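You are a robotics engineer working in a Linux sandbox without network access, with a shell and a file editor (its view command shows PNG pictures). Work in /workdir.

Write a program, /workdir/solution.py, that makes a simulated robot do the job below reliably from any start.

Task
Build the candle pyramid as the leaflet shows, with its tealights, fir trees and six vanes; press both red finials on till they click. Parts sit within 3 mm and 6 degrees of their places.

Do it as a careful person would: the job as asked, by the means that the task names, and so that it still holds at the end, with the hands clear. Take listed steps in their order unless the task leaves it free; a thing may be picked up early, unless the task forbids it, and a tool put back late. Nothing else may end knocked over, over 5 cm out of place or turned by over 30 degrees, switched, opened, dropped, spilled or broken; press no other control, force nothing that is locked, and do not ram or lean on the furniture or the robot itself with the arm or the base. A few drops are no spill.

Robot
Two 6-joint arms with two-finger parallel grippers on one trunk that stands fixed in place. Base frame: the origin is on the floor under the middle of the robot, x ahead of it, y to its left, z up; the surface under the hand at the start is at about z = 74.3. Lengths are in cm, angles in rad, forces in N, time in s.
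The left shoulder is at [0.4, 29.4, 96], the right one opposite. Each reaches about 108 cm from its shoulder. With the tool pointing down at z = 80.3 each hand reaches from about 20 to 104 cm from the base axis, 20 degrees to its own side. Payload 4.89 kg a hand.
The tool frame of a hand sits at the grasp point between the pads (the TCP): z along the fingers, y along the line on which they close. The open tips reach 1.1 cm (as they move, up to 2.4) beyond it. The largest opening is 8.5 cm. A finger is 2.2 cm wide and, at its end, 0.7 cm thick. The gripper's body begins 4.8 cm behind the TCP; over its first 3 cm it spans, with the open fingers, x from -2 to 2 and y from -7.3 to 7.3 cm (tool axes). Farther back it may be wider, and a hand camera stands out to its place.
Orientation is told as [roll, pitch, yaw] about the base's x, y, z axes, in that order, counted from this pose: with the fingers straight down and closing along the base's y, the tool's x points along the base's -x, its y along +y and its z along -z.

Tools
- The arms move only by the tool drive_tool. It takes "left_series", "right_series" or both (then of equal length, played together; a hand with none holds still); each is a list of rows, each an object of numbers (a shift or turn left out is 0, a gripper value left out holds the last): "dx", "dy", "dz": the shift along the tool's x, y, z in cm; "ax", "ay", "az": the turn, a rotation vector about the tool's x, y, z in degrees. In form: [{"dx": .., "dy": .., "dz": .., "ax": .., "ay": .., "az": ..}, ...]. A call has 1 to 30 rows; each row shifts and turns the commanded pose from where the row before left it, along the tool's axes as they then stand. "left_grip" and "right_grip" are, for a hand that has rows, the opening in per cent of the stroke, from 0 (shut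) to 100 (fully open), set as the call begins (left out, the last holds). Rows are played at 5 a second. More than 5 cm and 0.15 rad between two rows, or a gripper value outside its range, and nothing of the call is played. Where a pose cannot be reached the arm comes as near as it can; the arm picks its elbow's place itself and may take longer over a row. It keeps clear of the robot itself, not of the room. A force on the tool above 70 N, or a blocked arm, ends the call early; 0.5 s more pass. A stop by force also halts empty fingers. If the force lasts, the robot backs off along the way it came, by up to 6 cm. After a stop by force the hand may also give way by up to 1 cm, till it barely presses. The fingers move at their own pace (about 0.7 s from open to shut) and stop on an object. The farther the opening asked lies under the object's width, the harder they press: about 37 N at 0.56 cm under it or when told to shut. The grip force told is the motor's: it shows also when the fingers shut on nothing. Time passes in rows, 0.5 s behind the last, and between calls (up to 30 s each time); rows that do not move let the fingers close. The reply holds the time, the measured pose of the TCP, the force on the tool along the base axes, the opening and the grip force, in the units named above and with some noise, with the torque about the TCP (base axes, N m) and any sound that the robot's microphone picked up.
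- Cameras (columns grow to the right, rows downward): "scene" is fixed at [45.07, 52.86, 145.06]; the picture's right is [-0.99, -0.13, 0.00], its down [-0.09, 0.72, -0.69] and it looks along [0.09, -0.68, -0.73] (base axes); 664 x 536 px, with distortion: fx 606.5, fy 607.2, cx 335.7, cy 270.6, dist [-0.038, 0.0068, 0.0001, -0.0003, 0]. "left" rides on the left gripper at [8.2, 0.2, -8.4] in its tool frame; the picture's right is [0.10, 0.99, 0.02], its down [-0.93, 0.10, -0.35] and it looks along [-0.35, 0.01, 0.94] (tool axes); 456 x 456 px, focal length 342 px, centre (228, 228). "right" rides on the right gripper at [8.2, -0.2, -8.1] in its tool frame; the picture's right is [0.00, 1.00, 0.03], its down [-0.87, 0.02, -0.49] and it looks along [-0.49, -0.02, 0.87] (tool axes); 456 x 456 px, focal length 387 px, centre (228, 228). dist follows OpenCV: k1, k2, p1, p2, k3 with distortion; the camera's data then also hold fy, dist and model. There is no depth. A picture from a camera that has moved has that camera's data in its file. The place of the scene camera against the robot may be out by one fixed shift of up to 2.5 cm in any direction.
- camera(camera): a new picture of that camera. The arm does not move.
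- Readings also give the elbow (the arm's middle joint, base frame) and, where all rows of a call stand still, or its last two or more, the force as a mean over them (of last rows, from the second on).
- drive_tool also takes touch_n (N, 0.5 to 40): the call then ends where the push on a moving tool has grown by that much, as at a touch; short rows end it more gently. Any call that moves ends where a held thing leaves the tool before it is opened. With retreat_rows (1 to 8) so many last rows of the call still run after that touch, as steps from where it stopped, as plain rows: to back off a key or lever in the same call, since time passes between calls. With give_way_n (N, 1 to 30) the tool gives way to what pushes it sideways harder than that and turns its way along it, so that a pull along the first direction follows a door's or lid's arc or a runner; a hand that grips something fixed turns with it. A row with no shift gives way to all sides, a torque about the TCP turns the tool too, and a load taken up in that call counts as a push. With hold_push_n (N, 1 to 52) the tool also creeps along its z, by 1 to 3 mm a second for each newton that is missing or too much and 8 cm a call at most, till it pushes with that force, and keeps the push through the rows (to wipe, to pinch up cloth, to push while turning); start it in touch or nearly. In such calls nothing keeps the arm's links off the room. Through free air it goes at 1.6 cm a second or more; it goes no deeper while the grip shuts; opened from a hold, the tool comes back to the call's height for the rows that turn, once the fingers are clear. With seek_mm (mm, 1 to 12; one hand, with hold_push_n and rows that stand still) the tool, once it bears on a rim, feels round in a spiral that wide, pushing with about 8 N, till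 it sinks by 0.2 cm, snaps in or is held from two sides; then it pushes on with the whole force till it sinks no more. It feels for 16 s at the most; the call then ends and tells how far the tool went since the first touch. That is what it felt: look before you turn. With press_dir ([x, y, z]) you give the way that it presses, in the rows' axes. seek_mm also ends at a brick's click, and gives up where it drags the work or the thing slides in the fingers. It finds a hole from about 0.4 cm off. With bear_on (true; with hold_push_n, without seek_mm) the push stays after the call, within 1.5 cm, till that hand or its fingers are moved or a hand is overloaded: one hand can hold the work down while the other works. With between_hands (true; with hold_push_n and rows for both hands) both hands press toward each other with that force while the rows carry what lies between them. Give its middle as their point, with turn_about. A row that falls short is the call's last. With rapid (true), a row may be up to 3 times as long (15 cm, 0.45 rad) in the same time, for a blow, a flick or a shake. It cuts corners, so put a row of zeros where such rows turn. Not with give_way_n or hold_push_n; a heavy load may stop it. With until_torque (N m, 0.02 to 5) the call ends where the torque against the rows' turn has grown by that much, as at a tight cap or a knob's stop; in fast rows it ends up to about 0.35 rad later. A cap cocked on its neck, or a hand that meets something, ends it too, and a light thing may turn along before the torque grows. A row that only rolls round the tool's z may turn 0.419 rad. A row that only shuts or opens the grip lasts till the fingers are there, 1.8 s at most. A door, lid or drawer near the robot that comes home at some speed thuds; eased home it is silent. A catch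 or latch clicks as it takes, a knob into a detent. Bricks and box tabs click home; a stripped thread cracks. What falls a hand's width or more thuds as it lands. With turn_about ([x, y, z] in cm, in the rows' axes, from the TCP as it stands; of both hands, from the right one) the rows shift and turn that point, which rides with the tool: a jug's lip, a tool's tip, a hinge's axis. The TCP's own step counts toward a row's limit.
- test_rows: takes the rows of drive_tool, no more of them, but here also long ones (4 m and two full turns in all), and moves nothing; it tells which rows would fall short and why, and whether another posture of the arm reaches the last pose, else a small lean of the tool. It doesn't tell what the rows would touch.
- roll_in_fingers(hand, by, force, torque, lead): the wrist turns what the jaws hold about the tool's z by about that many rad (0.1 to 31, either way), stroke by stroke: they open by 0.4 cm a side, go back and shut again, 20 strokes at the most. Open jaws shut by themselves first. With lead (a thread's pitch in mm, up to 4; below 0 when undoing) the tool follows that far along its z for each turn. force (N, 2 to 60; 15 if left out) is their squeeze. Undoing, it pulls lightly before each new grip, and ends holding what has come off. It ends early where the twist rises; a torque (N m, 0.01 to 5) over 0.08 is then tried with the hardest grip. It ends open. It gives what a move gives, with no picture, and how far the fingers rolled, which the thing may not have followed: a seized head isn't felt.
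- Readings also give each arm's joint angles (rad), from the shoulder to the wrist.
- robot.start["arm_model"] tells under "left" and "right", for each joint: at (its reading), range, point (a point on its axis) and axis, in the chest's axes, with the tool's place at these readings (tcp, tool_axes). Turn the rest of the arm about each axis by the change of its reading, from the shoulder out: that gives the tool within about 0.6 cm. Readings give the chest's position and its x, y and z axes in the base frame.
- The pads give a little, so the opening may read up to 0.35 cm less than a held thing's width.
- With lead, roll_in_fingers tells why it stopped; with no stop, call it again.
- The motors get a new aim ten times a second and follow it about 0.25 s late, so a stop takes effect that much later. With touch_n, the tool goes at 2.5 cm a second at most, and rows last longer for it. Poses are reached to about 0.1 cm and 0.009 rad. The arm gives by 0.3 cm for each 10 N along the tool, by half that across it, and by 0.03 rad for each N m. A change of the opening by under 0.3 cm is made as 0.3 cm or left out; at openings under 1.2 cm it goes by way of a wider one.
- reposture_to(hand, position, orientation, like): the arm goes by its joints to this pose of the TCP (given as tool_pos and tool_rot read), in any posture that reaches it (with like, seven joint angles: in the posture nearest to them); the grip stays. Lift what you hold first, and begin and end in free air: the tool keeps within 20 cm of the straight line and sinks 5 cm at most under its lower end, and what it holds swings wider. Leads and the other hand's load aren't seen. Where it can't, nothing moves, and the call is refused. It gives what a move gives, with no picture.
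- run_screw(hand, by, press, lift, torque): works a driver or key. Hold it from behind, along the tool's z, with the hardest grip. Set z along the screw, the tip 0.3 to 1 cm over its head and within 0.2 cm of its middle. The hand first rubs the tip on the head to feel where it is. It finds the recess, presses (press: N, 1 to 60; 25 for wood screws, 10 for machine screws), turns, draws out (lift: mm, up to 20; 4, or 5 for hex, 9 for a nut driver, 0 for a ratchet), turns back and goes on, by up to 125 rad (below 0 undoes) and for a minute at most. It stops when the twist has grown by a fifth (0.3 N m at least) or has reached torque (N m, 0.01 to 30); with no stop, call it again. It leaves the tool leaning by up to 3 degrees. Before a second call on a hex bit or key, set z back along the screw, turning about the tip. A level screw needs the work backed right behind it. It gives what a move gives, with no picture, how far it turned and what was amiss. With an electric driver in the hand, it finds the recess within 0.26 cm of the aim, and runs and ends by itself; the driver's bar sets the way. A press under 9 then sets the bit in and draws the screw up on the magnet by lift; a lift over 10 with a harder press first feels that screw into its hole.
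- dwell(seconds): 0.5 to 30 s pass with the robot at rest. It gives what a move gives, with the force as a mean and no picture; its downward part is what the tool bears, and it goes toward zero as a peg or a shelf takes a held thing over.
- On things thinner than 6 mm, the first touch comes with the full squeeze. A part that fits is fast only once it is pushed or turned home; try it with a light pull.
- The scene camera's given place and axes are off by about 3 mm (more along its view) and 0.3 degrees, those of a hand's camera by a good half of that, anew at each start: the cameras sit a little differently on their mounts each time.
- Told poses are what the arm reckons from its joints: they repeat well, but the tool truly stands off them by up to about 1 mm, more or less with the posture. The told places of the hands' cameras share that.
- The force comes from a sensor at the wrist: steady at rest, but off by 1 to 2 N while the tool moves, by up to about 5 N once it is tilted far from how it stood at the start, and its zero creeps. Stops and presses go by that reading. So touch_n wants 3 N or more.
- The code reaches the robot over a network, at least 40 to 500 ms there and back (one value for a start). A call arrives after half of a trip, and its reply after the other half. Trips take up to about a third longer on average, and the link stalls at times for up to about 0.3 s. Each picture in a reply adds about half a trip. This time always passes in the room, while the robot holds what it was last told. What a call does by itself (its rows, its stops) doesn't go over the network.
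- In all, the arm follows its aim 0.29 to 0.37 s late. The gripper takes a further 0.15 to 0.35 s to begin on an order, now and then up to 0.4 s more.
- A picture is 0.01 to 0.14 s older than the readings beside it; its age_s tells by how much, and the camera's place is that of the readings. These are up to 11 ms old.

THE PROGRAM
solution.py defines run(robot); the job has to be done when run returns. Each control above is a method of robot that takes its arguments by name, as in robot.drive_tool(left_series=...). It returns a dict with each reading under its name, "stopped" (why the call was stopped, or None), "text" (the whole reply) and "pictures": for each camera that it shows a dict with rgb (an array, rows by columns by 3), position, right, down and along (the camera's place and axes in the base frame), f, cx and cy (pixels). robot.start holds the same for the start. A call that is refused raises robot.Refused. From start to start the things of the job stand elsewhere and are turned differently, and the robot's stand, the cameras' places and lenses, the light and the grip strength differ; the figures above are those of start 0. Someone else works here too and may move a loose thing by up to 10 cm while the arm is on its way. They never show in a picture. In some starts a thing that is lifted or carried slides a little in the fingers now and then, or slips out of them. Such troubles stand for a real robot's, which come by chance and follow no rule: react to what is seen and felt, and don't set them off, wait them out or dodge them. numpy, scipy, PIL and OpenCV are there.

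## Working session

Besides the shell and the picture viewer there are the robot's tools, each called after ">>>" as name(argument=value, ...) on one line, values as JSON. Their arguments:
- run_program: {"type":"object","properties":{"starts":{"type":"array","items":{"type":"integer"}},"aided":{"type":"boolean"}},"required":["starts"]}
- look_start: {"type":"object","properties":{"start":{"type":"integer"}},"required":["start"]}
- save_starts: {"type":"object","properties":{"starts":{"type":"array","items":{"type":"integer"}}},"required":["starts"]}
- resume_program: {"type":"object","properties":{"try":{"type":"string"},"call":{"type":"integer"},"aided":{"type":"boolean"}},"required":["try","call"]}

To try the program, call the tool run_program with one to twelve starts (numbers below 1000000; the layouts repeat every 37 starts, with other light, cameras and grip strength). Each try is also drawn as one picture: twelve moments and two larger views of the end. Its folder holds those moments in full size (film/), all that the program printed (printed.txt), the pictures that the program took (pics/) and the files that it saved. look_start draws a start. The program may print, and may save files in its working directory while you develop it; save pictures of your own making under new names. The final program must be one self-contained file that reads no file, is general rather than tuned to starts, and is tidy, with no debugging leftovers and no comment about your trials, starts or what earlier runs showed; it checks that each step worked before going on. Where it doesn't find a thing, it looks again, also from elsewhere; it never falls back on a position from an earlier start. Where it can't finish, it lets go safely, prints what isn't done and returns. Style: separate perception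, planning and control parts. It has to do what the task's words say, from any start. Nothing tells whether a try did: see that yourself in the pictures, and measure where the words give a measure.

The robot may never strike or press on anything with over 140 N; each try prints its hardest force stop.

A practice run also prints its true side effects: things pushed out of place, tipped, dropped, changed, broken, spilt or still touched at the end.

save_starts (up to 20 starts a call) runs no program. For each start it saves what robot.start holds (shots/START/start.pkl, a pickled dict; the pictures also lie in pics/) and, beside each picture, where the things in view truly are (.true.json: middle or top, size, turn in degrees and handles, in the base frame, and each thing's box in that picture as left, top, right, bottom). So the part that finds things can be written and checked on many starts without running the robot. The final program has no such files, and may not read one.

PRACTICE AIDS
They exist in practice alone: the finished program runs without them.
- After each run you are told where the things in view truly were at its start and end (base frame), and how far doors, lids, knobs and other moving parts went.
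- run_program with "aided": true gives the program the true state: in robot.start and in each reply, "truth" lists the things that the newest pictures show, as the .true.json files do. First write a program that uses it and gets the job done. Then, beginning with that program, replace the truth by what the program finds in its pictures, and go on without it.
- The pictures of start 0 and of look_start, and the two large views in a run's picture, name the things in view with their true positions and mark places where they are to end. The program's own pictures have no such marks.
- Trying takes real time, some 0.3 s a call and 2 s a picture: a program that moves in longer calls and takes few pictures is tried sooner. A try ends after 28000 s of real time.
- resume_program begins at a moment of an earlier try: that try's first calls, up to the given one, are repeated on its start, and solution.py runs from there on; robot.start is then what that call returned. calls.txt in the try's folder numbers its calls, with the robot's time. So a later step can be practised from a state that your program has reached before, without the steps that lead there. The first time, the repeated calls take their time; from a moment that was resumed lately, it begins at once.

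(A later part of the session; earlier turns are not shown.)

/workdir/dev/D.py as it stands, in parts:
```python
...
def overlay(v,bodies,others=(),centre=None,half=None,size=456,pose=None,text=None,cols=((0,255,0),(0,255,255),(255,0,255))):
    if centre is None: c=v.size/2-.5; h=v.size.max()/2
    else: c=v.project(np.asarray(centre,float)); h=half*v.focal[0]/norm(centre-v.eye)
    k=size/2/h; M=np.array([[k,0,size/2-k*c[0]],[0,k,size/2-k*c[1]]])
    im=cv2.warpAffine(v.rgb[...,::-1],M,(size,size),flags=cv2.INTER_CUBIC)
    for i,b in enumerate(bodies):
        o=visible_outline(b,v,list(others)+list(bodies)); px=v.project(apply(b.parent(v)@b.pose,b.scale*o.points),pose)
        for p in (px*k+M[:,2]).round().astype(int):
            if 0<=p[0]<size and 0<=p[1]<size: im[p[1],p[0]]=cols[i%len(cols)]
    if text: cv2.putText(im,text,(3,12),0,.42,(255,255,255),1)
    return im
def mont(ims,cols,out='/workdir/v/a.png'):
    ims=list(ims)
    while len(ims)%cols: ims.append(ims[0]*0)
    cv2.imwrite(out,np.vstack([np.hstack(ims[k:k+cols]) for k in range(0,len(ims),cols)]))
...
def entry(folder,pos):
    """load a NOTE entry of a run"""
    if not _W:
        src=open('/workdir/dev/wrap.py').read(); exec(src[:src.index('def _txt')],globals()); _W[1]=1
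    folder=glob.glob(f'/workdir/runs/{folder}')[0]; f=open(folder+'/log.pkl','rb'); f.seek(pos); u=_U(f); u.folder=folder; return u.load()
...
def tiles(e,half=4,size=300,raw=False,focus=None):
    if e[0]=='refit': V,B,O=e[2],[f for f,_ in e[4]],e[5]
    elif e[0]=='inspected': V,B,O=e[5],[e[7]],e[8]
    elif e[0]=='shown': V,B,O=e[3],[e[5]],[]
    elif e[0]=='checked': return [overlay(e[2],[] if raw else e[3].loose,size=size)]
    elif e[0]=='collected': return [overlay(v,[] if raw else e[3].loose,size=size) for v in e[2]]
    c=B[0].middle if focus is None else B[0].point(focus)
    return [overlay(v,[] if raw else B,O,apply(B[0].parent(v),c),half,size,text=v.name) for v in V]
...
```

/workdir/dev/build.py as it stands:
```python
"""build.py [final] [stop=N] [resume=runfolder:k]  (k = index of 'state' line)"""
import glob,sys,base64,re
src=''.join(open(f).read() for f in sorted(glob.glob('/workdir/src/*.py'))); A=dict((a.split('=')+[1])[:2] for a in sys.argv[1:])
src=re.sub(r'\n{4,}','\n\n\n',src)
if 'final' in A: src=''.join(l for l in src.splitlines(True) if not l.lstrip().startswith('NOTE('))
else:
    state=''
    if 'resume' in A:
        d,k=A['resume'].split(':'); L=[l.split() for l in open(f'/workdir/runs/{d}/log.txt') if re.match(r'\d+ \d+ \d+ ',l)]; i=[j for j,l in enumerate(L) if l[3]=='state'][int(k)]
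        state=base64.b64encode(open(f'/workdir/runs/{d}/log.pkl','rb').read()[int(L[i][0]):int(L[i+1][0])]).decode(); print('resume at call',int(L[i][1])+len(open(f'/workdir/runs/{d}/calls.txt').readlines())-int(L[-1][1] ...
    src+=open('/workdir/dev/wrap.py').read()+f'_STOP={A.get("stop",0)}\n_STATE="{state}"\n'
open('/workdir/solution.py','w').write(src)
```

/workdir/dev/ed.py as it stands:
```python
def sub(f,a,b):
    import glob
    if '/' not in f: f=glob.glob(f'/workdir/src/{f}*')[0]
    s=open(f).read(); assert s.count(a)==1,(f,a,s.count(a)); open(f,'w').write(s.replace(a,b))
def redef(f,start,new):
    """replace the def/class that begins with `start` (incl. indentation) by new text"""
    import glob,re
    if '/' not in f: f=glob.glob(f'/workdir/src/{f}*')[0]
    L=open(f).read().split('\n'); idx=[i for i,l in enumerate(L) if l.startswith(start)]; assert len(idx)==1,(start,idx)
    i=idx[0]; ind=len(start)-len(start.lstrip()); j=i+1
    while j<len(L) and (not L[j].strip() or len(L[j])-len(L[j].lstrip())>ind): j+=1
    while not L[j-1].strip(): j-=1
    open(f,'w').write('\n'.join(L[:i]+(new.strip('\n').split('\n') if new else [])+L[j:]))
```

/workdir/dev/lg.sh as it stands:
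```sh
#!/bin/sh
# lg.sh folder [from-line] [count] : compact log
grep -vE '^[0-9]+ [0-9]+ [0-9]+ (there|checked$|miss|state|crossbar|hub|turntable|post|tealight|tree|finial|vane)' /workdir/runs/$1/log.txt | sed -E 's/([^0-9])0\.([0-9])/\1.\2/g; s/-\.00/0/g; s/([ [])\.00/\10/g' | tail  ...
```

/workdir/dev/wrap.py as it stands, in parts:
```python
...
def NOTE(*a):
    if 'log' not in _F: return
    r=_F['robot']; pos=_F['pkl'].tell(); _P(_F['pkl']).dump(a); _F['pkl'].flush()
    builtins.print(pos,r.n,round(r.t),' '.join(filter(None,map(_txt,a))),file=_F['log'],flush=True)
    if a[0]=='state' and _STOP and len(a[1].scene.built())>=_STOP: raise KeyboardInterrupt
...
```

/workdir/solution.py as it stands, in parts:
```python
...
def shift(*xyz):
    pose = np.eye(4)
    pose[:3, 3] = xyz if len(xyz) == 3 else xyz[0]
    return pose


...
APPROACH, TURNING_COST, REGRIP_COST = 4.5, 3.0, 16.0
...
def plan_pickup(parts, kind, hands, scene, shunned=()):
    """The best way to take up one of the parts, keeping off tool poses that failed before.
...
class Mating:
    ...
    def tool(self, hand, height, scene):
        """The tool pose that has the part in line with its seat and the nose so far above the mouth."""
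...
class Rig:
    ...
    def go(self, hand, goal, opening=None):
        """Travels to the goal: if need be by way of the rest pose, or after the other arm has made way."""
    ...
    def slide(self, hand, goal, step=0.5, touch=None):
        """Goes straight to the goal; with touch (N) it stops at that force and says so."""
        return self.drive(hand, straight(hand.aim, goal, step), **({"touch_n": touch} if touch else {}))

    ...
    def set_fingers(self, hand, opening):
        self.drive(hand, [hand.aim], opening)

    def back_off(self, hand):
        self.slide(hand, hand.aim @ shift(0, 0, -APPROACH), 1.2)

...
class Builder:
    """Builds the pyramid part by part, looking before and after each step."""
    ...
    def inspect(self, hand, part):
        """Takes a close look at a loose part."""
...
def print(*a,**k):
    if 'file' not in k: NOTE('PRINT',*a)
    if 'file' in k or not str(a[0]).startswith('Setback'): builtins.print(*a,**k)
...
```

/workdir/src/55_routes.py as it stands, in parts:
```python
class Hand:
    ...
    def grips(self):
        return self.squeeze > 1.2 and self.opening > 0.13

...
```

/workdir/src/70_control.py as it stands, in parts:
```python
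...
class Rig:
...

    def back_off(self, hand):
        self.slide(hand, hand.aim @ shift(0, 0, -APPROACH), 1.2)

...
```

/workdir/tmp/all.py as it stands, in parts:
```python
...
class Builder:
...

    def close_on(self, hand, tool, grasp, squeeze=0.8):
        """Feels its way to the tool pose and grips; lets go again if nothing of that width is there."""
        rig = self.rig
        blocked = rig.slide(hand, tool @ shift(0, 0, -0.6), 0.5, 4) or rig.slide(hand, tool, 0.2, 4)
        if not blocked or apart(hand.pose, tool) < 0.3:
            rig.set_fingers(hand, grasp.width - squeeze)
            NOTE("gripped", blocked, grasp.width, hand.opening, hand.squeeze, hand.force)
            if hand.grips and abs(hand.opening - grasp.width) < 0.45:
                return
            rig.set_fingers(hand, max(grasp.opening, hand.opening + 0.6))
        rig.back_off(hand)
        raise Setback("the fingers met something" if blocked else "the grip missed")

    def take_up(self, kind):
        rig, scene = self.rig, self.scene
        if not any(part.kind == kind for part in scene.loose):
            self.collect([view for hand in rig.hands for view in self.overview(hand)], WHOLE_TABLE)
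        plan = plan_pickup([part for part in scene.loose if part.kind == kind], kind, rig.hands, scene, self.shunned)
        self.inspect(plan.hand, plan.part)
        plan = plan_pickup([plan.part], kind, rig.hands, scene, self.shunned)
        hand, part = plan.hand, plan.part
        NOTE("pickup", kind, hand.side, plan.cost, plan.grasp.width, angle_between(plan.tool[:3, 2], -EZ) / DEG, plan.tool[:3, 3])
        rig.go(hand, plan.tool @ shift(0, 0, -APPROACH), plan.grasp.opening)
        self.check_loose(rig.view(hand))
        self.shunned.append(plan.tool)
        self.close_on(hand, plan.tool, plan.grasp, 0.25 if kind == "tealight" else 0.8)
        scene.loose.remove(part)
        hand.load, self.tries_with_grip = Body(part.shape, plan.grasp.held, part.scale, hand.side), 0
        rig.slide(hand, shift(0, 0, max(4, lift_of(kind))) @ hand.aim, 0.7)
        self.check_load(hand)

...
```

>>> run_program(starts=[0,24,30,1])

```text
start 0: the program ran to its end; ended at 1872 s after 1160 calls; force stops 0; side effects: none; picture: runs/018_start0/film.png
truly, at the start (base frame, cm): red tealight middle [46.3, -0.4, 76.0], turned 83.0 degrees; red tealight middle [45.8, -12.3, 76.0], turned -39.0 degrees; red tealight middle [32.9, -15.3, 75.8], turned -91.0 degrees; red tealight middle [43.6, -20.0, 76.0], turned -131.0 degrees; turntable with spindle middle [65.3, 2.6, 85.5], turned -99.0 degrees; green fir tree middle [54.0, -1.9, 78.3], turned -176.0 degrees; green fir tree middle [47.4, 5.4, 78.3], turned -21.0 degrees; green fir tree middle [62.7, 13.1, 78.3], turned -169.0 degrees; turned post middle [66.7, 11.3, 83.2], turned -129.0 degrees; turned post middle [67.6, 17.1, 83.2], turned -99.0 degrees; brown crossbar middle [38.4, -12.5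, 76.6], turned 90.0 degrees; slotted vane hub middle [59.5, -38.1, 77.2], turned -99.0 degrees; wooden vane middle [32.8, -32.7, 75.4], turned -46.0 degrees; wooden vane middle [39.9, -56.3, 75.9], turned 168.0 degrees; wooden vane middle [34.7, -46.8, 76.6], turned 83.0 degrees; wooden vane middle [42.1, -36.4, 76.1], turned -74.0 degrees
truly, at the end (base frame, cm): red tealight middle [52.1, -22.6, 78.0], turned 49.0 degrees; red tealight middle [61.8, -24.3, 78.0], turned -75.0 degrees; red tealight middle [53.9, -10.7, 78.0], turned -117.0 degrees; red tealight middle [63.8, -12.4, 78.0], turned -117.0 degrees; turntable with spindle middle [58.0, -17.5, 86.4], turned -23.0 degrees; green fir tree middle [60.7, -17.2, 81.1], turned -40.0 degrees; green fir tree middle [56.3, -15.3, 81.1], turned -21.0 degrees; green fir tree middle [56.8, -20.1, 81.1], turned -102.0 degrees; turned post middle [59.6, -7.9, 83.7], turned -157.0 degrees; turned post middle [56.4, -27.1, 83.7], turned -124.0 degrees; brown crossbar middle [57.9, -17.5, 89.9], turned 80.0 degrees; slotted vane hub middle [57.9, -17.5, 96.3], turned -13.0 degrees; wooden vane middle [56.2, -11.7, 95.9], turned 107.0 degrees; wooden vane middle [53.8, -21.9, 95.9], turned -133.0 degrees; wooden vane middle [62.1, -13.1, 95.9], turned 47.0 degrees; wooden vane middle [63.8, -18.9, 95.9], turned -13.0 degrees
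The pyramid is built.

start 24: the program ran to its end; ended at 666 s after 400 calls; force stops 0; side effects: py light1 broken; py light2 broken; picture: runs/018_start24/film.png
truly, at the start (base frame, cm): red tealight middle [37.8, 38.2, 74.9], turned -10.0 degrees; red tealight middle [42.8, 13.6, 74.9], turned 178.0 degrees; red tealight middle [34.1, 9.7, 74.9], turned -162.0 degrees; turntable with spindle middle [55.3, 36.1, 84.1], turned -76.0 degrees; green fir tree middle [36.9, 25.2, 77.1], turned 166.0 degrees; green fir tree middle [48.4, 36.6, 75.1], turned 137.0 degrees; green fir tree middle [44.6, 46.2, 77.1], turned 93.0 degrees; turned post middle [53.2, 44.4, 81.8], turned -76.0 degrees; turned post middle [51.4, 52.4, 81.7], turned -115.0 degrees; brown crossbar middle [38.9, 8.8, 75.4], turned 104.0 degrees; slotted vane hub middle [71.8, -7.9, 76.0], turned 10.0 degrees; wooden vane middle [46.7, -21.9, 75.1], turned 103.0 degrees; wooden vane middle [50.6, -6.6, 75.7], turned -76.0 degrees; wooden vane middle [53.4, -18.1, 75.7], turned -76.0 degrees; wooden vane middle [57.8, -4.8, 75.7], turned -76.0 degrees; wooden vane middle [61.4, -19.0, 75.1], turned -111.0 degrees
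truly, at the end (base frame, cm): red tealight middle [53.3, 8.6, 76.8], turned -69.0 degrees; red tealight middle [62.8, 11.0, 76.8], turned 106.0 degrees; red tealight middle [63.6, -1.5, 74.9], turned -13.0 degrees; red tealight middle [59.8, 22.4, 76.8], turned -20.0 degrees; turntable with spindle middle [55.3, 36.1, 84.1], turned -76.0 degrees; green fir tree middle [36.9, 25.2, 77.1], turned 166.0 degrees; green fir tree middle [48.4, 36.6, 75.1], turned 137.0 degrees; green fir tree middle [44.6, 46.2, 77.1], turned 93.0 degrees; turned post middle [53.2, 44.4, 81.8], turned -76.0 degrees; turned post middle [51.4, 52.4, 81.7], turned -115.0 degrees; brown crossbar middle [38.9, 8.8, 75.4], turned 104.0 degrees; slotted vane hub middle [71.8, -7.9, 76.0], turned 10.0 degrees; wooden vane middle [46.7, -21.9, 75.1], turned 103.0 degrees; wooden vane middle [53.4, -18.1, 75.7], turned -76.0 degrees; wooden vane middle [61.4, -19.0, 75.1], turned -111.0 degrees; red finial middle [27.2, 39.0, 74.9], turned 150.0 degrees
Stopped: the tealight is not over its place. Not done: 1 x tealight, 1 x turntable, 3 x tree, 2 x post, 1 x crossbar, 2 x finial, 1 x hub, 6 x vane.

start 30: the program ran to its end; ended at 1703 s after 906 calls; force stops 0; side effects: none; picture: runs/018_start30/film.png
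truly, at the start (base frame, cm): red tealight middle [58.7, 3.0, 76.6], turned -91.0 degrees; red tealight middle [45.7, -15.9, 76.6], turned -97.0 degrees; red tealight middle [32.1, -20.0, 76.4], turned 148.0 degrees; red tealight middle [37.2, -0.5, 76.6], turned -160.0 degrees; turntable with spindle middle [41.2, 11.2, 86.0], turned -150.0 degrees; green fir tree middle [51.4, 6.0, 78.9], turned 66.0 degrees; green fir tree middle [46.4, -5.5, 78.9], turned 166.0 degrees; green fir tree middle [56.9, 13.0, 78.9], turned -102.0 degrees; turned post middle [63.8, 8.2, 83.7], turned -152.0 degrees; turned post middle [67.6, 13.3, 83.8], turned -100.0 degrees; brown crossbar middle [36.9, -16.6, 77.1], turned -86.0 degrees; slotted vane hub middle [58.8, -42.1, 77.8], turned -100.0 degrees; wooden vane middle [35.4, -41.1, 76.8], turned -121.0 degrees; wooden vane middle [29.4, -54.5, 76.0], turned 75.0 degrees; wooden vane middle [42.5, -39.7, 77.5], turned -100.0 degrees; wooden vane middle [39.1, -59.9, 76.4], turned -161.0 degrees
truly, at the end (base frame, cm): red tealight middle [51.4, -26.5, 78.6], turned -141.0 degrees; red tealight middle [61.3, -28.3, 78.6], turned -125.0 degrees; red tealight middle [53.5, -14.5, 78.6], turned 94.0 degrees; red tealight middle [63.4, -16.3, 78.6], turned 167.0 degrees; turntable with spindle middle [57.4, -21.3, 87.0], turned 134.0 degrees; green fir tree middle [58.1, -24.0, 81.7], turned 122.0 degrees; green fir tree middle [54.7, -20.6, 81.7], turned 118.0 degrees; green fir tree middle [59.3, -19.4, 81.7], turned 165.0 degrees; turned post middle [55.7, -31.0, 84.3], turned -169.0 degrees; turned post middle [59.2, -11.6, 84.3], turned -119.0 degrees; brown crossbar middle [57.4, -21.4, 90.5], turned -100.0 degrees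; slotted vane hub middle [57.4, -21.3, 96.9], turned 30.0 degrees; wooden vane middle [62.7, -18.3, 96.6], turned 30.0 degrees; wooden vane middle [57.4, -15.2, 96.5], turned 90.0 degrees; wooden vane middle [52.1, -24.3, 96.6], turned -150.0 degrees; wooden vane middle [52.1, -18.2, 96.6], turned 150.0 degrees
The pyramid is built.

start 1: the program ran to its end; ended at 1826 s after 909 calls; force stops 0; side effects: none; picture: runs/018_start1/film.png
truly, at the start (base frame, cm): red tealight middle [53.6, 3.9, 75.2], turned 7.0 degrees; red tealight middle [56.4, 0.0, 75.2], turned 98.0 degrees; red tealight middle [54.0, -6.0, 75.2], turned -88.0 degrees; red tealight middle [52.9, -15.8, 75.2], turned 50.0 degrees; turntable with spindle middle [72.5, 14.9, 84.3], turned -93.0 degrees; green fir tree middle [60.5, 10.3, 77.4], turned -165.0 degrees; green fir tree middle [51.9, 9.1, 77.4], turned 48.0 degrees; green fir tree middle [62.4, 33.6, 77.4], turned -126.0 degrees; turned post middle [72.9, 23.3, 82.1], turned -93.0 degrees; turned post middle [73.2, 29.0, 82.1], turned -93.0 degrees; brown crossbar middle [47.6, -5.0, 75.7], turned 92.0 degrees; slotted vane hub middle [69.5, -31.2, 76.3], turned 114.0 degrees; wooden vane middle [43.5, -21.8, 75.0], turned 97.0 degrees; wooden vane middle [46.6, -34.5, 75.4], turned 11.0 degrees; wooden vane middle [56.2, -24.6, 75.7], turned -158.0 degrees; wooden vane middle [44.4, -47.6, 74.8], turned -155.0 degrees
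truly, at the end (base frame, cm): red tealight middle [62.4, -10.6, 77.1], turned 36.0 degrees; red tealight middle [63.2, 1.0, 77.1], turned 42.0 degrees; red tealight middle [72.1, -11.2, 77.1], turned -67.0 degrees; red tealight middle [72.8, 0.4, 77.1], turned 82.0 degrees; turntable with spindle middle [67.6, -5.0, 85.2], turned -119.0 degrees; green fir tree middle [69.9, -3.7, 80.0], turned 30.0 degrees; green fir tree middle [65.3, -3.8, 80.0], turned -167.0 degrees; turned post middle [68.1, 4.3, 82.5], turned -118.0 degrees; brown crossbar middle [67.6, -5.0, 88.5], turned 87.0 degrees; slotted vane hub middle [67.6, -5.0, 94.7], turned -71.0 degrees; wooden vane middle [61.9, -3.9, 94.4], turned 169.0 degrees; wooden vane middle [63.8, -9.4, 94.3], turned -131.0 degrees; wooden vane middle [65.8, 0.5, 94.3], turned 109.0 degrees; wooden vane middle [69.6, -10.5, 94.3], turned -71.0 degrees; wooden vane middle [71.5, -0.7, 94.3], turned 49.0 degrees; wooden vane middle [73.4, -6.1, 94.3], turned -11.0 degrees
The pyramid is built.
```

```bash
cd /workdir && cat > dev/sb.sh <<'E'
#!/bin/sh
# sb.sh runprefix : setbacks per run
for d in /workdir/runs/$1*; do echo "== $(basename $d): $(grep -E '^[0-9]+ [0-9]+ [0-9]+ (PRINT|stopped)' $d/log.txt | sed -E 's/^[0-9]+ [0-9]+ //; s/PRINT (Setback: )?//; s/stopped stopped in row [0-9]+ \((left|right) hand\)//; s/; the comm[a-z]*//' | cut -c1-70 | head -${2:-14} | tr '\n' '|')"; done
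E
chmod +x dev/sb.sh; dev/sb.sh 018; dev/lg.sh 018_start24 1 60 | cut -d' ' -f1,3- | cut -c1-130
```

```text
== 018_start0: 806 the finial is not over its place.|903 : the held thing left the tool 0.00 29.70|903 a vane slipped out of the fingers.|1178 : the held thing left the tool 0.00 30.10|1178 a vane slipped out of the fingers.|1239 the vane is not over its place.|1355 the vane does not go in.|1489 the vane does not go in.|1872 The pyramid is built.|
== 018_start1: 188 a tealight is no longer where it was.|1826 The pyramid is built.|
== 018_start24: 106 : the held thing left the tool 3.44 0.10|110 the grip missed.|133 : the held thing left the tool 3.36 0.60|137 the grip missed.|225 the grip missed.|338 the grip missed.|408 the grip missed.|432 the grip missed.|458 the grip missed.|489 the grip missed.|516 the grip missed.|541 the grip missed.|564 the grip missed.|596 the grip missed.|
== 018_start30: 1703 The pyramid is built.|
0 67 calibrated .58
13975 67 collected {}
72898 94 inspected tealight .56 .56 .57
80292 94 pickup tealight left 4.42 3.64 .57 [42.88 13.70 77.17]
88536 106 stopped stopped in row 1 (left hand): the held thing left the tool; the comman 3.44 .10
88652 107 gripped False 3.64 3.44 0 [.20 -.20 -.40]
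88886 110 PRINT Setback: the grip missed.
88936 122 inspected tealight .56 .20 1.02
96330 122 pickup tealight left 5.21 3.64 1.02 [34.08 9.72 77.16]
104574 133 stopped stopped in row 1 (left hand): the held thing left the tool; the comman 3.36 .60
104690 134 gripped False 3.64 3.36 .10 [.10 .80 -.40]
104924 137 PRINT Setback: the grip missed.
104974 148 inspected tealight .53 .47 .33
112368 148 pickup tealight left 5.19 3.64 .33 [46.50 -.27 77.08]
120781 162 gripped False 3.64 3.47 7.60 [0 1.20 -.50]
121015 163 refit tealight .63 [.08 -.04 .16] [-.39 -.31 0]
127651 178 refit tealight .64 [0 -.03 -.49] [.76 .60 .03] base .52 [.05 0 .03] [-.04 -.06 .05]
136480 188 refit tealight .57 [.01 .02 -.03] [.41 -.32 -.28] base .49 [-.02 -.02 -.02] [.01 0 -.03]
145490 193 felt False .74 .05 [-1.10 .60 2.70]
145722 196 refit tealight .71 [-.03 .05 0] [-.08 -.44 9.10] base .57 [-.02 -.03 .01] [-.01 .02 0]
153466 196 placed tealight [.05 .07 .04] [.03 -.24 0]
193341 211 inspected tealight .26 .23 .27
200735 211 pickup tealight left 4.40 3.64 .27 [42.95 13.93 77.12]
208972 222 gripped False 3.64 3.36 .10 [.30 1.00 -.10]
209206 225 PRINT Setback: the grip missed.
209256 235 inspected tealight .28 .53 1.57
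216650 235 pickup tealight left 5.12 3.64 1.57 [42.99 14.08 77.10]
224887 245 gripped False 3.64 3.53 8.00 [.10 1.20 .10]
225121 247 refit tealight .32 [.32 -.01 -.65] [-2.53 3.22 .16]
231757 262 refit tealight .26 [-.77 -.10 .18] [.78 -4.17 -1.63] base .53 [0 .02 -.01] [.08 .05 -.02]
240586 272 refit tealight .29 [.08 -.11 .60] [3.13 -.30 -.94] base .49 [.01 .01 -.01] [.01 -.02 -.04]
249415 282 refit tealight .31 [-.05 .05 .06] [.45 3.58 .50] base .52 [-.01 .01 .01] [-.01 .03 -.01]
258425 286 felt True .81 .32 [-.90 .70 -.60]
258657 288 felt True .81 .32 [-.80 .60 -.50]
258889 300 refit tealight .32 [0 -.03 .01] [.22 -1.87 -.13] base .52 [0 .01 -.01] [.03 -.01 .07]
268261 307 felt True .79 .12 [-.70 1.10 -.10]
268493 310 refit tealight .35 [-.19 .10 -.02] [-.58 2.85 3.61] base .56 [-.03 -.03 0] [-.03 0 .06]
276237 310 placed tealight [-.16 .02 .10] [-.31 2.92 0]
316111 325 inspected tealight .25 8.78 6.84
323505 325 pickup tealight left 5.11 3.64 6.84 [33.90 9.95 77.16]
331564 335 gripped False 3.64 3.44 0 [.30 1.40 -.40]
331798 338 PRINT Setback: the grip missed.
331848 347 inspected tealight .62 .16 .39
339242 347 pickup tealight left 5.90 3.64 15.21 [37.85 38.21 77.43]
347647 358 gripped False 3.64 3.47 14.50 [-1.20 .40 .40]
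347881 359 refit tealight .57 [-.08 .05 0] [.42 1.14 -4.62]
354517 374 refit tealight .57 [-.01 -.05 .07] [-1.62 -.52 -.32] base .55 [.02 .04 0] [.04 .02 .02]
363527 378 felt True .67 .10 [-.40 .80 .80]
363759 381 refit tealight .61 [.02 -.03 -.01] [-1.22 .10 1.84] base .59 [.02 -.01 .01] [0 .02 -.01]
371503 381 placed tealight [.02 -.09 .08] [-1.37 .07 0]
410896 395 inspected tealight .27 9.38 6.84
418290 395 pickup tealight left 5.16 3.64 6.84 [33.90 10.01 77.11]
426348 406 gripped False 3.64 3.36 0 [-.10 .80 -.50]
426582 408 PRINT Setback: the grip missed.
426632 416 inspected tealight .23 2.79 5.75
434026 416 pickup tealight left 6.32 3.64 5.75 [33.95 10.09 77.12]
442084 430 gripped False 3.64 3.36 .30 [.50 .90 -.40]
442318 432 PRINT Setback: the grip missed.
442368 440 inspected tealight .28 8.47 7.69
449762 440 pickup tealight left 6.89 3.64 7.69 [33.88 10.11 77.12]
```

```bash
cd /workdir && for d in runs/0{09,10,11,12,13,16,17,18}*; do echo "$(basename $d): $(grep -E 'gripped [A-Za-z]+ 3\.|stopped.* 3\.[0-9]+ ' $d/log.txt | head -8 | sed -E 's/.*gripped [A-Za-z]+ //; s/ \[.*//; s/.*the comm[a-z]* /STOP /' | tr '\n' '|') full $(grep -E 'gripped [A-Za-z]+ (1|2)\.' $d/log.txt | head -3 | awk '{print $8}' | tr '\n' ' ')"; done; grep -E '^(5[0-9]|6[0-9]|7[0-9]) ' runs/018_start24/raw.txt | grep grip | cut -c1-90; cd dev; cat > t2.py <<'E'
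from D import *
T=[t for p in (72898,193341) for t in tiles(entry('018_start24',p),3,280,True)]
mont(T,4)
E
OMP_NUM_THREADS=1 python t2.py
```

```text
009_start0: 3.76 3.65 3.60|3.76 3.69 3.70|3.76 3.69 3.60|3.76 3.65 3.20|3.76 3.69 4.30|3.76 3.65 2.90|3.76 3.65 3.10|3.76 3.88 11.10| full 
010_start0: 3.76 3.69 5.10|3.76 3.69 8.00|3.76 3.65 19.40|3.76 3.65 4.50| full 
011_start0: 3.76 3.69 7.30|3.76 3.69 7.20|3.76 3.69 7.70|STOP 3.65 0.90|3.76 3.65 5.80| full 23.00 
012_start0: 3.76 3.65 3.40|3.76 3.69 3.90|3.76 3.69 7.30|3.76 3.69 5.10| full 27.00 36.20 36.20 
013_start1: 3.60 3.56 7.70|3.60 3.56 9.60|3.60 3.56 6.90|3.60 3.56 5.80| full 45.90 45.20 46.50 
013_start2: 3.69 3.60 7.60|3.69 3.60 7.80|3.69 3.60 8.00|3.69 3.60 7.50| full 71.60 55.90 66.50 
016_start2: 3.69 3.60 7.40|3.69 3.60 7.70|3.69 3.55 6.20|3.69 3.60 7.70| full 47.90 62.90 69.60 
016_start3: 3.59 3.51 9.70|3.59 3.36 0.10|3.59 3.51 9.30|STOP 3.76 1.60|3.59 3.40 3.20|3.59 3.44 4.50| full 51.30 76.90 78.20 
017_start2: 3.69 3.60 6.80|3.69 3.60 8.00|3.69 3.60 7.10|3.69 3.60 7.30| full 71.80 62.70 69.20 
017_start3: 3.60 3.51 9.70|3.60 3.48 6.60|3.60 3.51 9.30|3.60 3.48 8.20| full 54.40 75.00 74.60 
018_start0: 3.76 3.69 8.10|3.76 3.69 9.40|3.76 3.69 7.30|3.76 3.69 5.00|3.04 3.04 36.10| full 36.90 35.70 35.70 
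018_start1: 3.60 3.51 7.80|3.60 3.56 6.50|3.60 3.56 6.90|3.60 3.51 5.60| full 47.40 46.00 45.10 
018_start24: STOP 3.44 0.10|3.64 3.44 0.00|STOP 3.36 0.60|3.64 3.36 0.10|3.64 3.47 7.60|3.64 3.36 0.10|3.64 3.53 8.00|3.64 3.44 0.00| full 
018_start30: 3.77 3.73 9.40|3.77 3.73 9.20|3.77 3.70 8.80|3.77 3.70 8.50| full 53.60 68.30 54.30 
58 99.4 {'left_series': 15, 'left_grip': 54.5627291466763} [] {}
62 106.1 {'left_series': 1, 'left_grip': 39.85684679373512} ['stopped in row 1 (left hand)
63 107.1 {'left_series': 1, 'left_grip': 39.85684679373512} [] {}
64 108.4 {'left_series': 1, 'left_grip': 54.5627291466763} [] {}
73 126.6 {'left_series': 9, 'left_grip': 54.562729140157586} [] {}
77 133.2 {'left_series': 1, 'left_grip': 39.85684678721641} ['stopped in row 1 (left hand)
78 134.1 {'left_series': 1, 'left_grip': 39.85684678721641} [] {}
79 135.4 {'left_series': 1, 'left_grip': 54.562729140157586} [] {}
```

View /workdir/v/a.png

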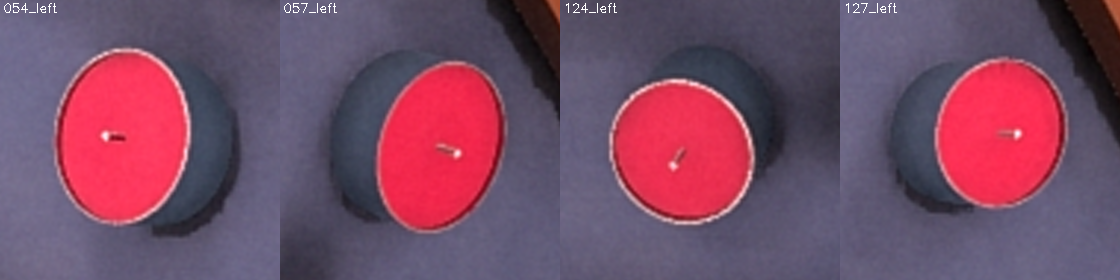

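```bash
cd /workdir && python dev/build.py && cat >> solution.py <<'E'
_n=[0]
def _take(self,kind):
    rig, scene = self.rig, self.scene
    while True:
        parts=[part for part in scene.loose if part.kind == kind]
        if not parts: raise KeyboardInterrupt
        plan = plan_pickup(parts, kind, rig.hands, scene); self.inspect(plan.hand, plan.part); plan = plan_pickup([plan.part], kind, rig.hands, scene)
        hand=plan.hand; w=plan.grasp.width
        rig.go(hand, plan.tool @ shift(0, 0, -APPROACH), plan.grasp.opening)
        off=[0,0,0.2,0.2][_n[0]]; rig.slide(hand, plan.tool@shift(0,off,0), 0.4, 4); out=[]; run=[.31,1.25,.31,.6][_n[0]]
        for s in (0,.06,.12,.18,.24,.3,.36,.44,.52):
            rig.set_fingers(hand,w+1.6); rig.set_fingers(hand,w-s+run); a=hand.opening; rig.set_fingers(hand,w-s); out.append(f'{s}:{a-w:+.2f}>{hand.opening-w:+.2f}/{hand.squeeze}')
            if s>.2 and hand.squeeze<1: break
        builtins.print(hand.side,'run',run,'off',off,' '.join(out)); rig.set_fingers(hand,w+1); rig.back_off(hand); scene.loose.remove(plan.part); _n[0]+=1
Builder.take_up=_take
E
```

```text
(no output)
```

>>> run_program(starts=[24])

```text
start 24: the program ran to its end; ended at 290 s after 182 calls; force stops 0; side effects: py light0 broken; py light1 broken; py light2 broken; picture: runs/019_start24/film.png
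truly, at the start (base frame, cm): red tealight middle [37.8, 38.2, 74.9], turned -10.0 degrees; red tealight middle [42.8, 13.6, 74.9], turned 178.0 degrees; red tealight middle [34.1, 9.7, 74.9], turned -162.0 degrees; turntable with spindle middle [55.3, 36.1, 84.1], turned -76.0 degrees; green fir tree middle [36.9, 25.2, 77.1], turned 166.0 degrees; green fir tree middle [48.4, 36.6, 75.1], turned 137.0 degrees; green fir tree middle [44.6, 46.2, 77.1], turned 93.0 degrees; turned post middle [53.2, 44.4, 81.8], turned -76.0 degrees; turned post middle [51.4, 52.4, 81.7], turned -115.0 degrees; brown crossbar middle [38.9, 8.8, 75.4], turned 104.0 degrees; slotted vane hub middle [71.8, -7.9, 76.0], turned 10.0 degrees; wooden vane middle [46.7, -21.9, 75.1], turned 103.0 degrees; wooden vane middle [50.6, -6.6, 75.7], turned -76.0 degrees; wooden vane middle [53.4, -18.1, 75.7], turned -76.0 degrees; wooden vane middle [57.8, -4.8, 75.7], turned -76.0 degrees; wooden vane middle [61.4, -19.0, 75.1], turned -111.0 degrees
truly, at the end (base frame, cm): red tealight middle [37.7, 38.4, 74.9], turned -10.0 degrees; red tealight middle [42.9, 13.7, 74.9], turned 178.0 degrees; red tealight middle [34.1, 9.7, 74.9], turned -162.0 degrees; turntable with spindle middle [55.3, 36.1, 84.1], turned -76.0 degrees; green fir tree middle [36.9, 25.2, 77.1], turned 166.0 degrees; green fir tree middle [48.4, 36.6, 75.1], turned 137.0 degrees; green fir tree middle [44.6, 46.2, 77.1], turned 93.0 degrees; turned post middle [53.2, 44.4, 81.8], turned -76.0 degrees; turned post middle [51.4, 52.4, 81.7], turned -115.0 degrees; brown crossbar middle [38.9, 8.8, 75.4], turned 104.0 degrees; slotted vane hub middle [71.8, -7.9, 76.0], turned 10.0 degrees; wooden vane middle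 [42.1, -10.6, 75.1], turned -2.0 degrees; wooden vane middle [46.7, -21.9, 75.1], turned 103.0 degrees; wooden vane middle [53.4, -18.1, 75.7], turned -76.0 degrees; wooden vane middle [57.8, -4.8, 75.7], turned -76.0 degrees; wooden vane middle [61.4, -19.0, 75.1], turned -111.0 degrees
left run 0.31 off 0 0:+0.28>-0.03/0.0 0.06:+0.28>+0.00/0.0 0.12:+0.17>-0.03/2.0 0.18:+0.11>-0.08/5.8 0.24:+0.08>-0.08/15.2 0.3:+0.00>-0.08/16.8 0.36:+0.00>-0.45/0.1
left run 1.25 off 0 0:+1.23>-0.03/0.1 0.06:+1.15>-0.03/0.0 0.12:+1.15>-0.08/1.2 0.18:+1.09>-0.11/4.9 0.24:+1.04>-0.11/7.0 0.3:+0.92>-0.36/40.9 0.36:+0.92>-0.36/0.4
left run 0.31 off 0.2 0:+0.31>+0.03/0.0 0.06:+0.25>-0.08/0.1 0.12:+0.25>-0.08/0.4 0.18:+0.11>-0.11/3.3 0.24:+0.08>-0.11/6.0 0.3:+0.03>+0.28/0.1
left run 0.6 off 0.2 0:+0.56>+0.03/0.1 0.06:+0.56>-0.03/0.1 0.12:+0.45>-0.11/2.0 0.18:+0.39>-0.11/1.0 0.24:+0.39>-0.11/4.8 0.3:+0.36>-0.20/14.7 0.36:+0.25>-0.20/11.0 0.44:+0.17>-0.20/15.3 0.52:+0.11>-0.53/0.1
```

```bash
cd /workdir/dev && cat > e.py <<'E'
from ed import *
sub('55',"self.squeeze > 1.2","self.squeeze > 0.7")
sub('70','''    def back_off(self''','''    def grip_gently(self, hand, width):
        """Closes in short strokes, each a little tighter, until the pads just hold."""
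        for under in np.arange(0.15, 0.36, 0.04):
            self.set_fingers(hand, width - under + 0.4)
            self.set_fingers(hand, width - under)
            NOTE("gentle", under, hand.opening - width, hand.squeeze)
            if hand.squeeze > 2.8:
                break

    def back_off(self''')
sub('80','def close_on(self, hand, tool, grasp, squeeze=0.8):','def close_on(self, hand, tool, grasp, gently=False):')
sub('80','''            rig.set_fingers(hand, grasp.width - squeeze)
''','''            if gently:
                rig.grip_gently(hand, grasp.width)
            else:
                rig.set_fingers(hand, grasp.width - 0.8)
''')
sub('80','0.25 if kind == "tealight" else 0.8)','gently=kind == "tealight")')
E
python e.py; ./lg.sh 018_start0 1 900 | awk '($3>=785&&$3<=830)||($3>=885&&$3<=960)||($3>=1160&&$3<=1300)||($3>=1480&&$3<=1560)' | cut -d' ' -f1,3- | cut -c1-135
```

```text
1070190 788 gripped False 1.87 1.82 36.80 [-.50 .80 1.20]
1070424 790 refit finial .37 [-.04 -.02 .09] [.52 -3.54 .26]
1077066 803 refit finial .45 [.03 -.02 .03] [-.31 9.40 -.07] post .44 [-.03 -.14 -.11] [.06 .15 13.40]
1085898 806 PRINT Setback: the finial is not over its place.
1085965 816 refit finial .39 [-.03 .01 -.04] [-.19 .16 -.02] post .53 [-.10 -.02 -.01] [-.03 .21 -1.20]
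1094978 822 felt True 1.36 .19 [3.70 2.30 2.90]
1095210 824 felt True 1.36 .18 [3.70 2.40 2.90]
1095442 825 pressing [3.40 2.50 7.10] [.02 -.05 -.03] 1
1095684 826 pressing [3.40 2.90 9.40] [.01 -.10 .03] 1
1095926 826 pressing [3.30 2.30 14.30] [.04 -.07 .01] 1
1096168 828 pressing [3.30 2.70 15.60] [.13 -.08 .01] 2
1225318 890 inspected vane .33 .11 100.70
1232708 890 pickup vane right 1.49 .24 19.75 [41.12 -56.51 77.93]
1242455 901 gripped False .24 .27 31.40 [-1.60 -1.00 .90]
1242689 903 stopped stopped in row 6 (right hand): the held thing left the tool; the comma 0 29.70
1242805 903 PRINT Setback: a vane slipped out of the fingers.
1243038 914 collected {}
1254512 924 inspected vane .53 .43 30.74
1261902 924 pickup vane right 2.13 1.12 30.74 [46.70 -37.16 78.82]
1272168 941 gripped False 1.12 1.22 25.40 [-1.30 -1.50 -1.10]
1272402 943 refit vane .48 [.11 -.04 .10] [-1.66 2.51 -1.06]
1279033 957 refit vane .36 [0 -.03 .05] [1.26 -2.44 1.39]
1521639 1167 gripped False 1.71 1.67 22.90 [-.10 .90 0]
1521873 1174 refit hub .40 [-.08 .13 .01] [1.89 .44 -.58]
1528503 1178 stopped stopped in row 10 (left hand): the held thing left the tool; the comma 0 30.10
1528619 1178 PRINT Setback: a vane slipped out of the fingers.
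1528876 1193 collected {}
1540345 1209 inspected vane .51 .11 26.42
1547735 1209 pickup vane right 3.39 1.12 37.46 [31.37 -29.63 78.30]
1557653 1219 gripped False 1.12 1.22 31.00 [-.40 1.20 2.00]
1557887 1221 refit vane .36 [.03 -.03 .26] [-1.64 -1.10 -.91]
1564518 1237 refit vane .39 [-.15 .09 -.30] [1.90 10.27 1.67] hub .42 [.05 -.03 -.03] [.21 -.31 .13]
1573340 1239 PRINT Setback: the vane is not over its place.
1573405 1252 refit vane .32 [.04 .02 -.04] [1.12 -.23 -.07] hub .42 [.01 -.01 -.03] [.04 .07 -.26]
1582408 1257 felt True 1.57 1.19 [-.30 1.40 .30]
1582640 1259 felt True 1.57 1.18 [.10 .90 .30]
1582872 1271 refit vane .31 [-.02 .01 .05] [-.21 .12 .16] hub .41 [-.01 0 .02] [.45 .04 2.02]
1591875 1276 felt True 1.64 1.35 [.30 1.70 .70]
1592107 1277 felt True 1.64 1.33 [.70 1.60 .60]
1592339 1289 refit vane .30 [.01 -.01 -.01] [.07 -.10 -.33] hub .43 [-.01 .01 0] [.07 -.01 .41]
1601523 1295 felt True 1.67 1.30 [0 1.00 1.20]
1601755 1297 felt True 1.67 1.29 [-.10 1.30 1.20]
1694328 1485 felt True 1.60 1.24 [-.20 .40 1.00]
1694560 1487 felt True 1.60 1.24 [.40 .40 1.50]
1694792 1489 PRINT Setback: the vane does not go in.
1695015 1511 collected {}
1706487 1521 inspected vane .48 .15 70.85
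1713877 1521 pickup vane right 3.07 .24 47.21 [56.70 -48.78 78.08]
1723795 1532 gripped False .24 .27 31.70 [1.00 2.60 -2.80]
1724029 1534 refit vane .40 [.03 .05 -.01] [1.20 1.92 -1.33]
1730660 1551 refit vane .33 [.03 -.08 .09] [-2.26 -.62 .20]
1739134 1559 refit vane .28 [-.11 .05 -.01] [1.42 -1.97 2.06]
```

```bash
cd /workdir/dev && sed -i 's/im\[p\[1\],p\[0\]\]=cols\[i%len(cols)\]/im[p[1]:p[1]+1+(k>2),p[0]:p[0]+1+(k>2)]=cols[i%len(cols)]/' D.py && cat > t2.py <<'E'
from D import *
e=entry('018_start0',1573405); print(e[4][0][0].pose)
mont(tiles(e,5,380,False,np.array([1.5,0,-.5])),3)
E
OMP_NUM_THREADS=1 python t2.py
```

```text
[[-0.98  0.01  0.19 -1.22]
 [ 0.01  1.   -0.02  0.07]
 [-0.19 -0.02 -0.98  2.86]
 [ 0.    0.    0.    1.  ]]
```

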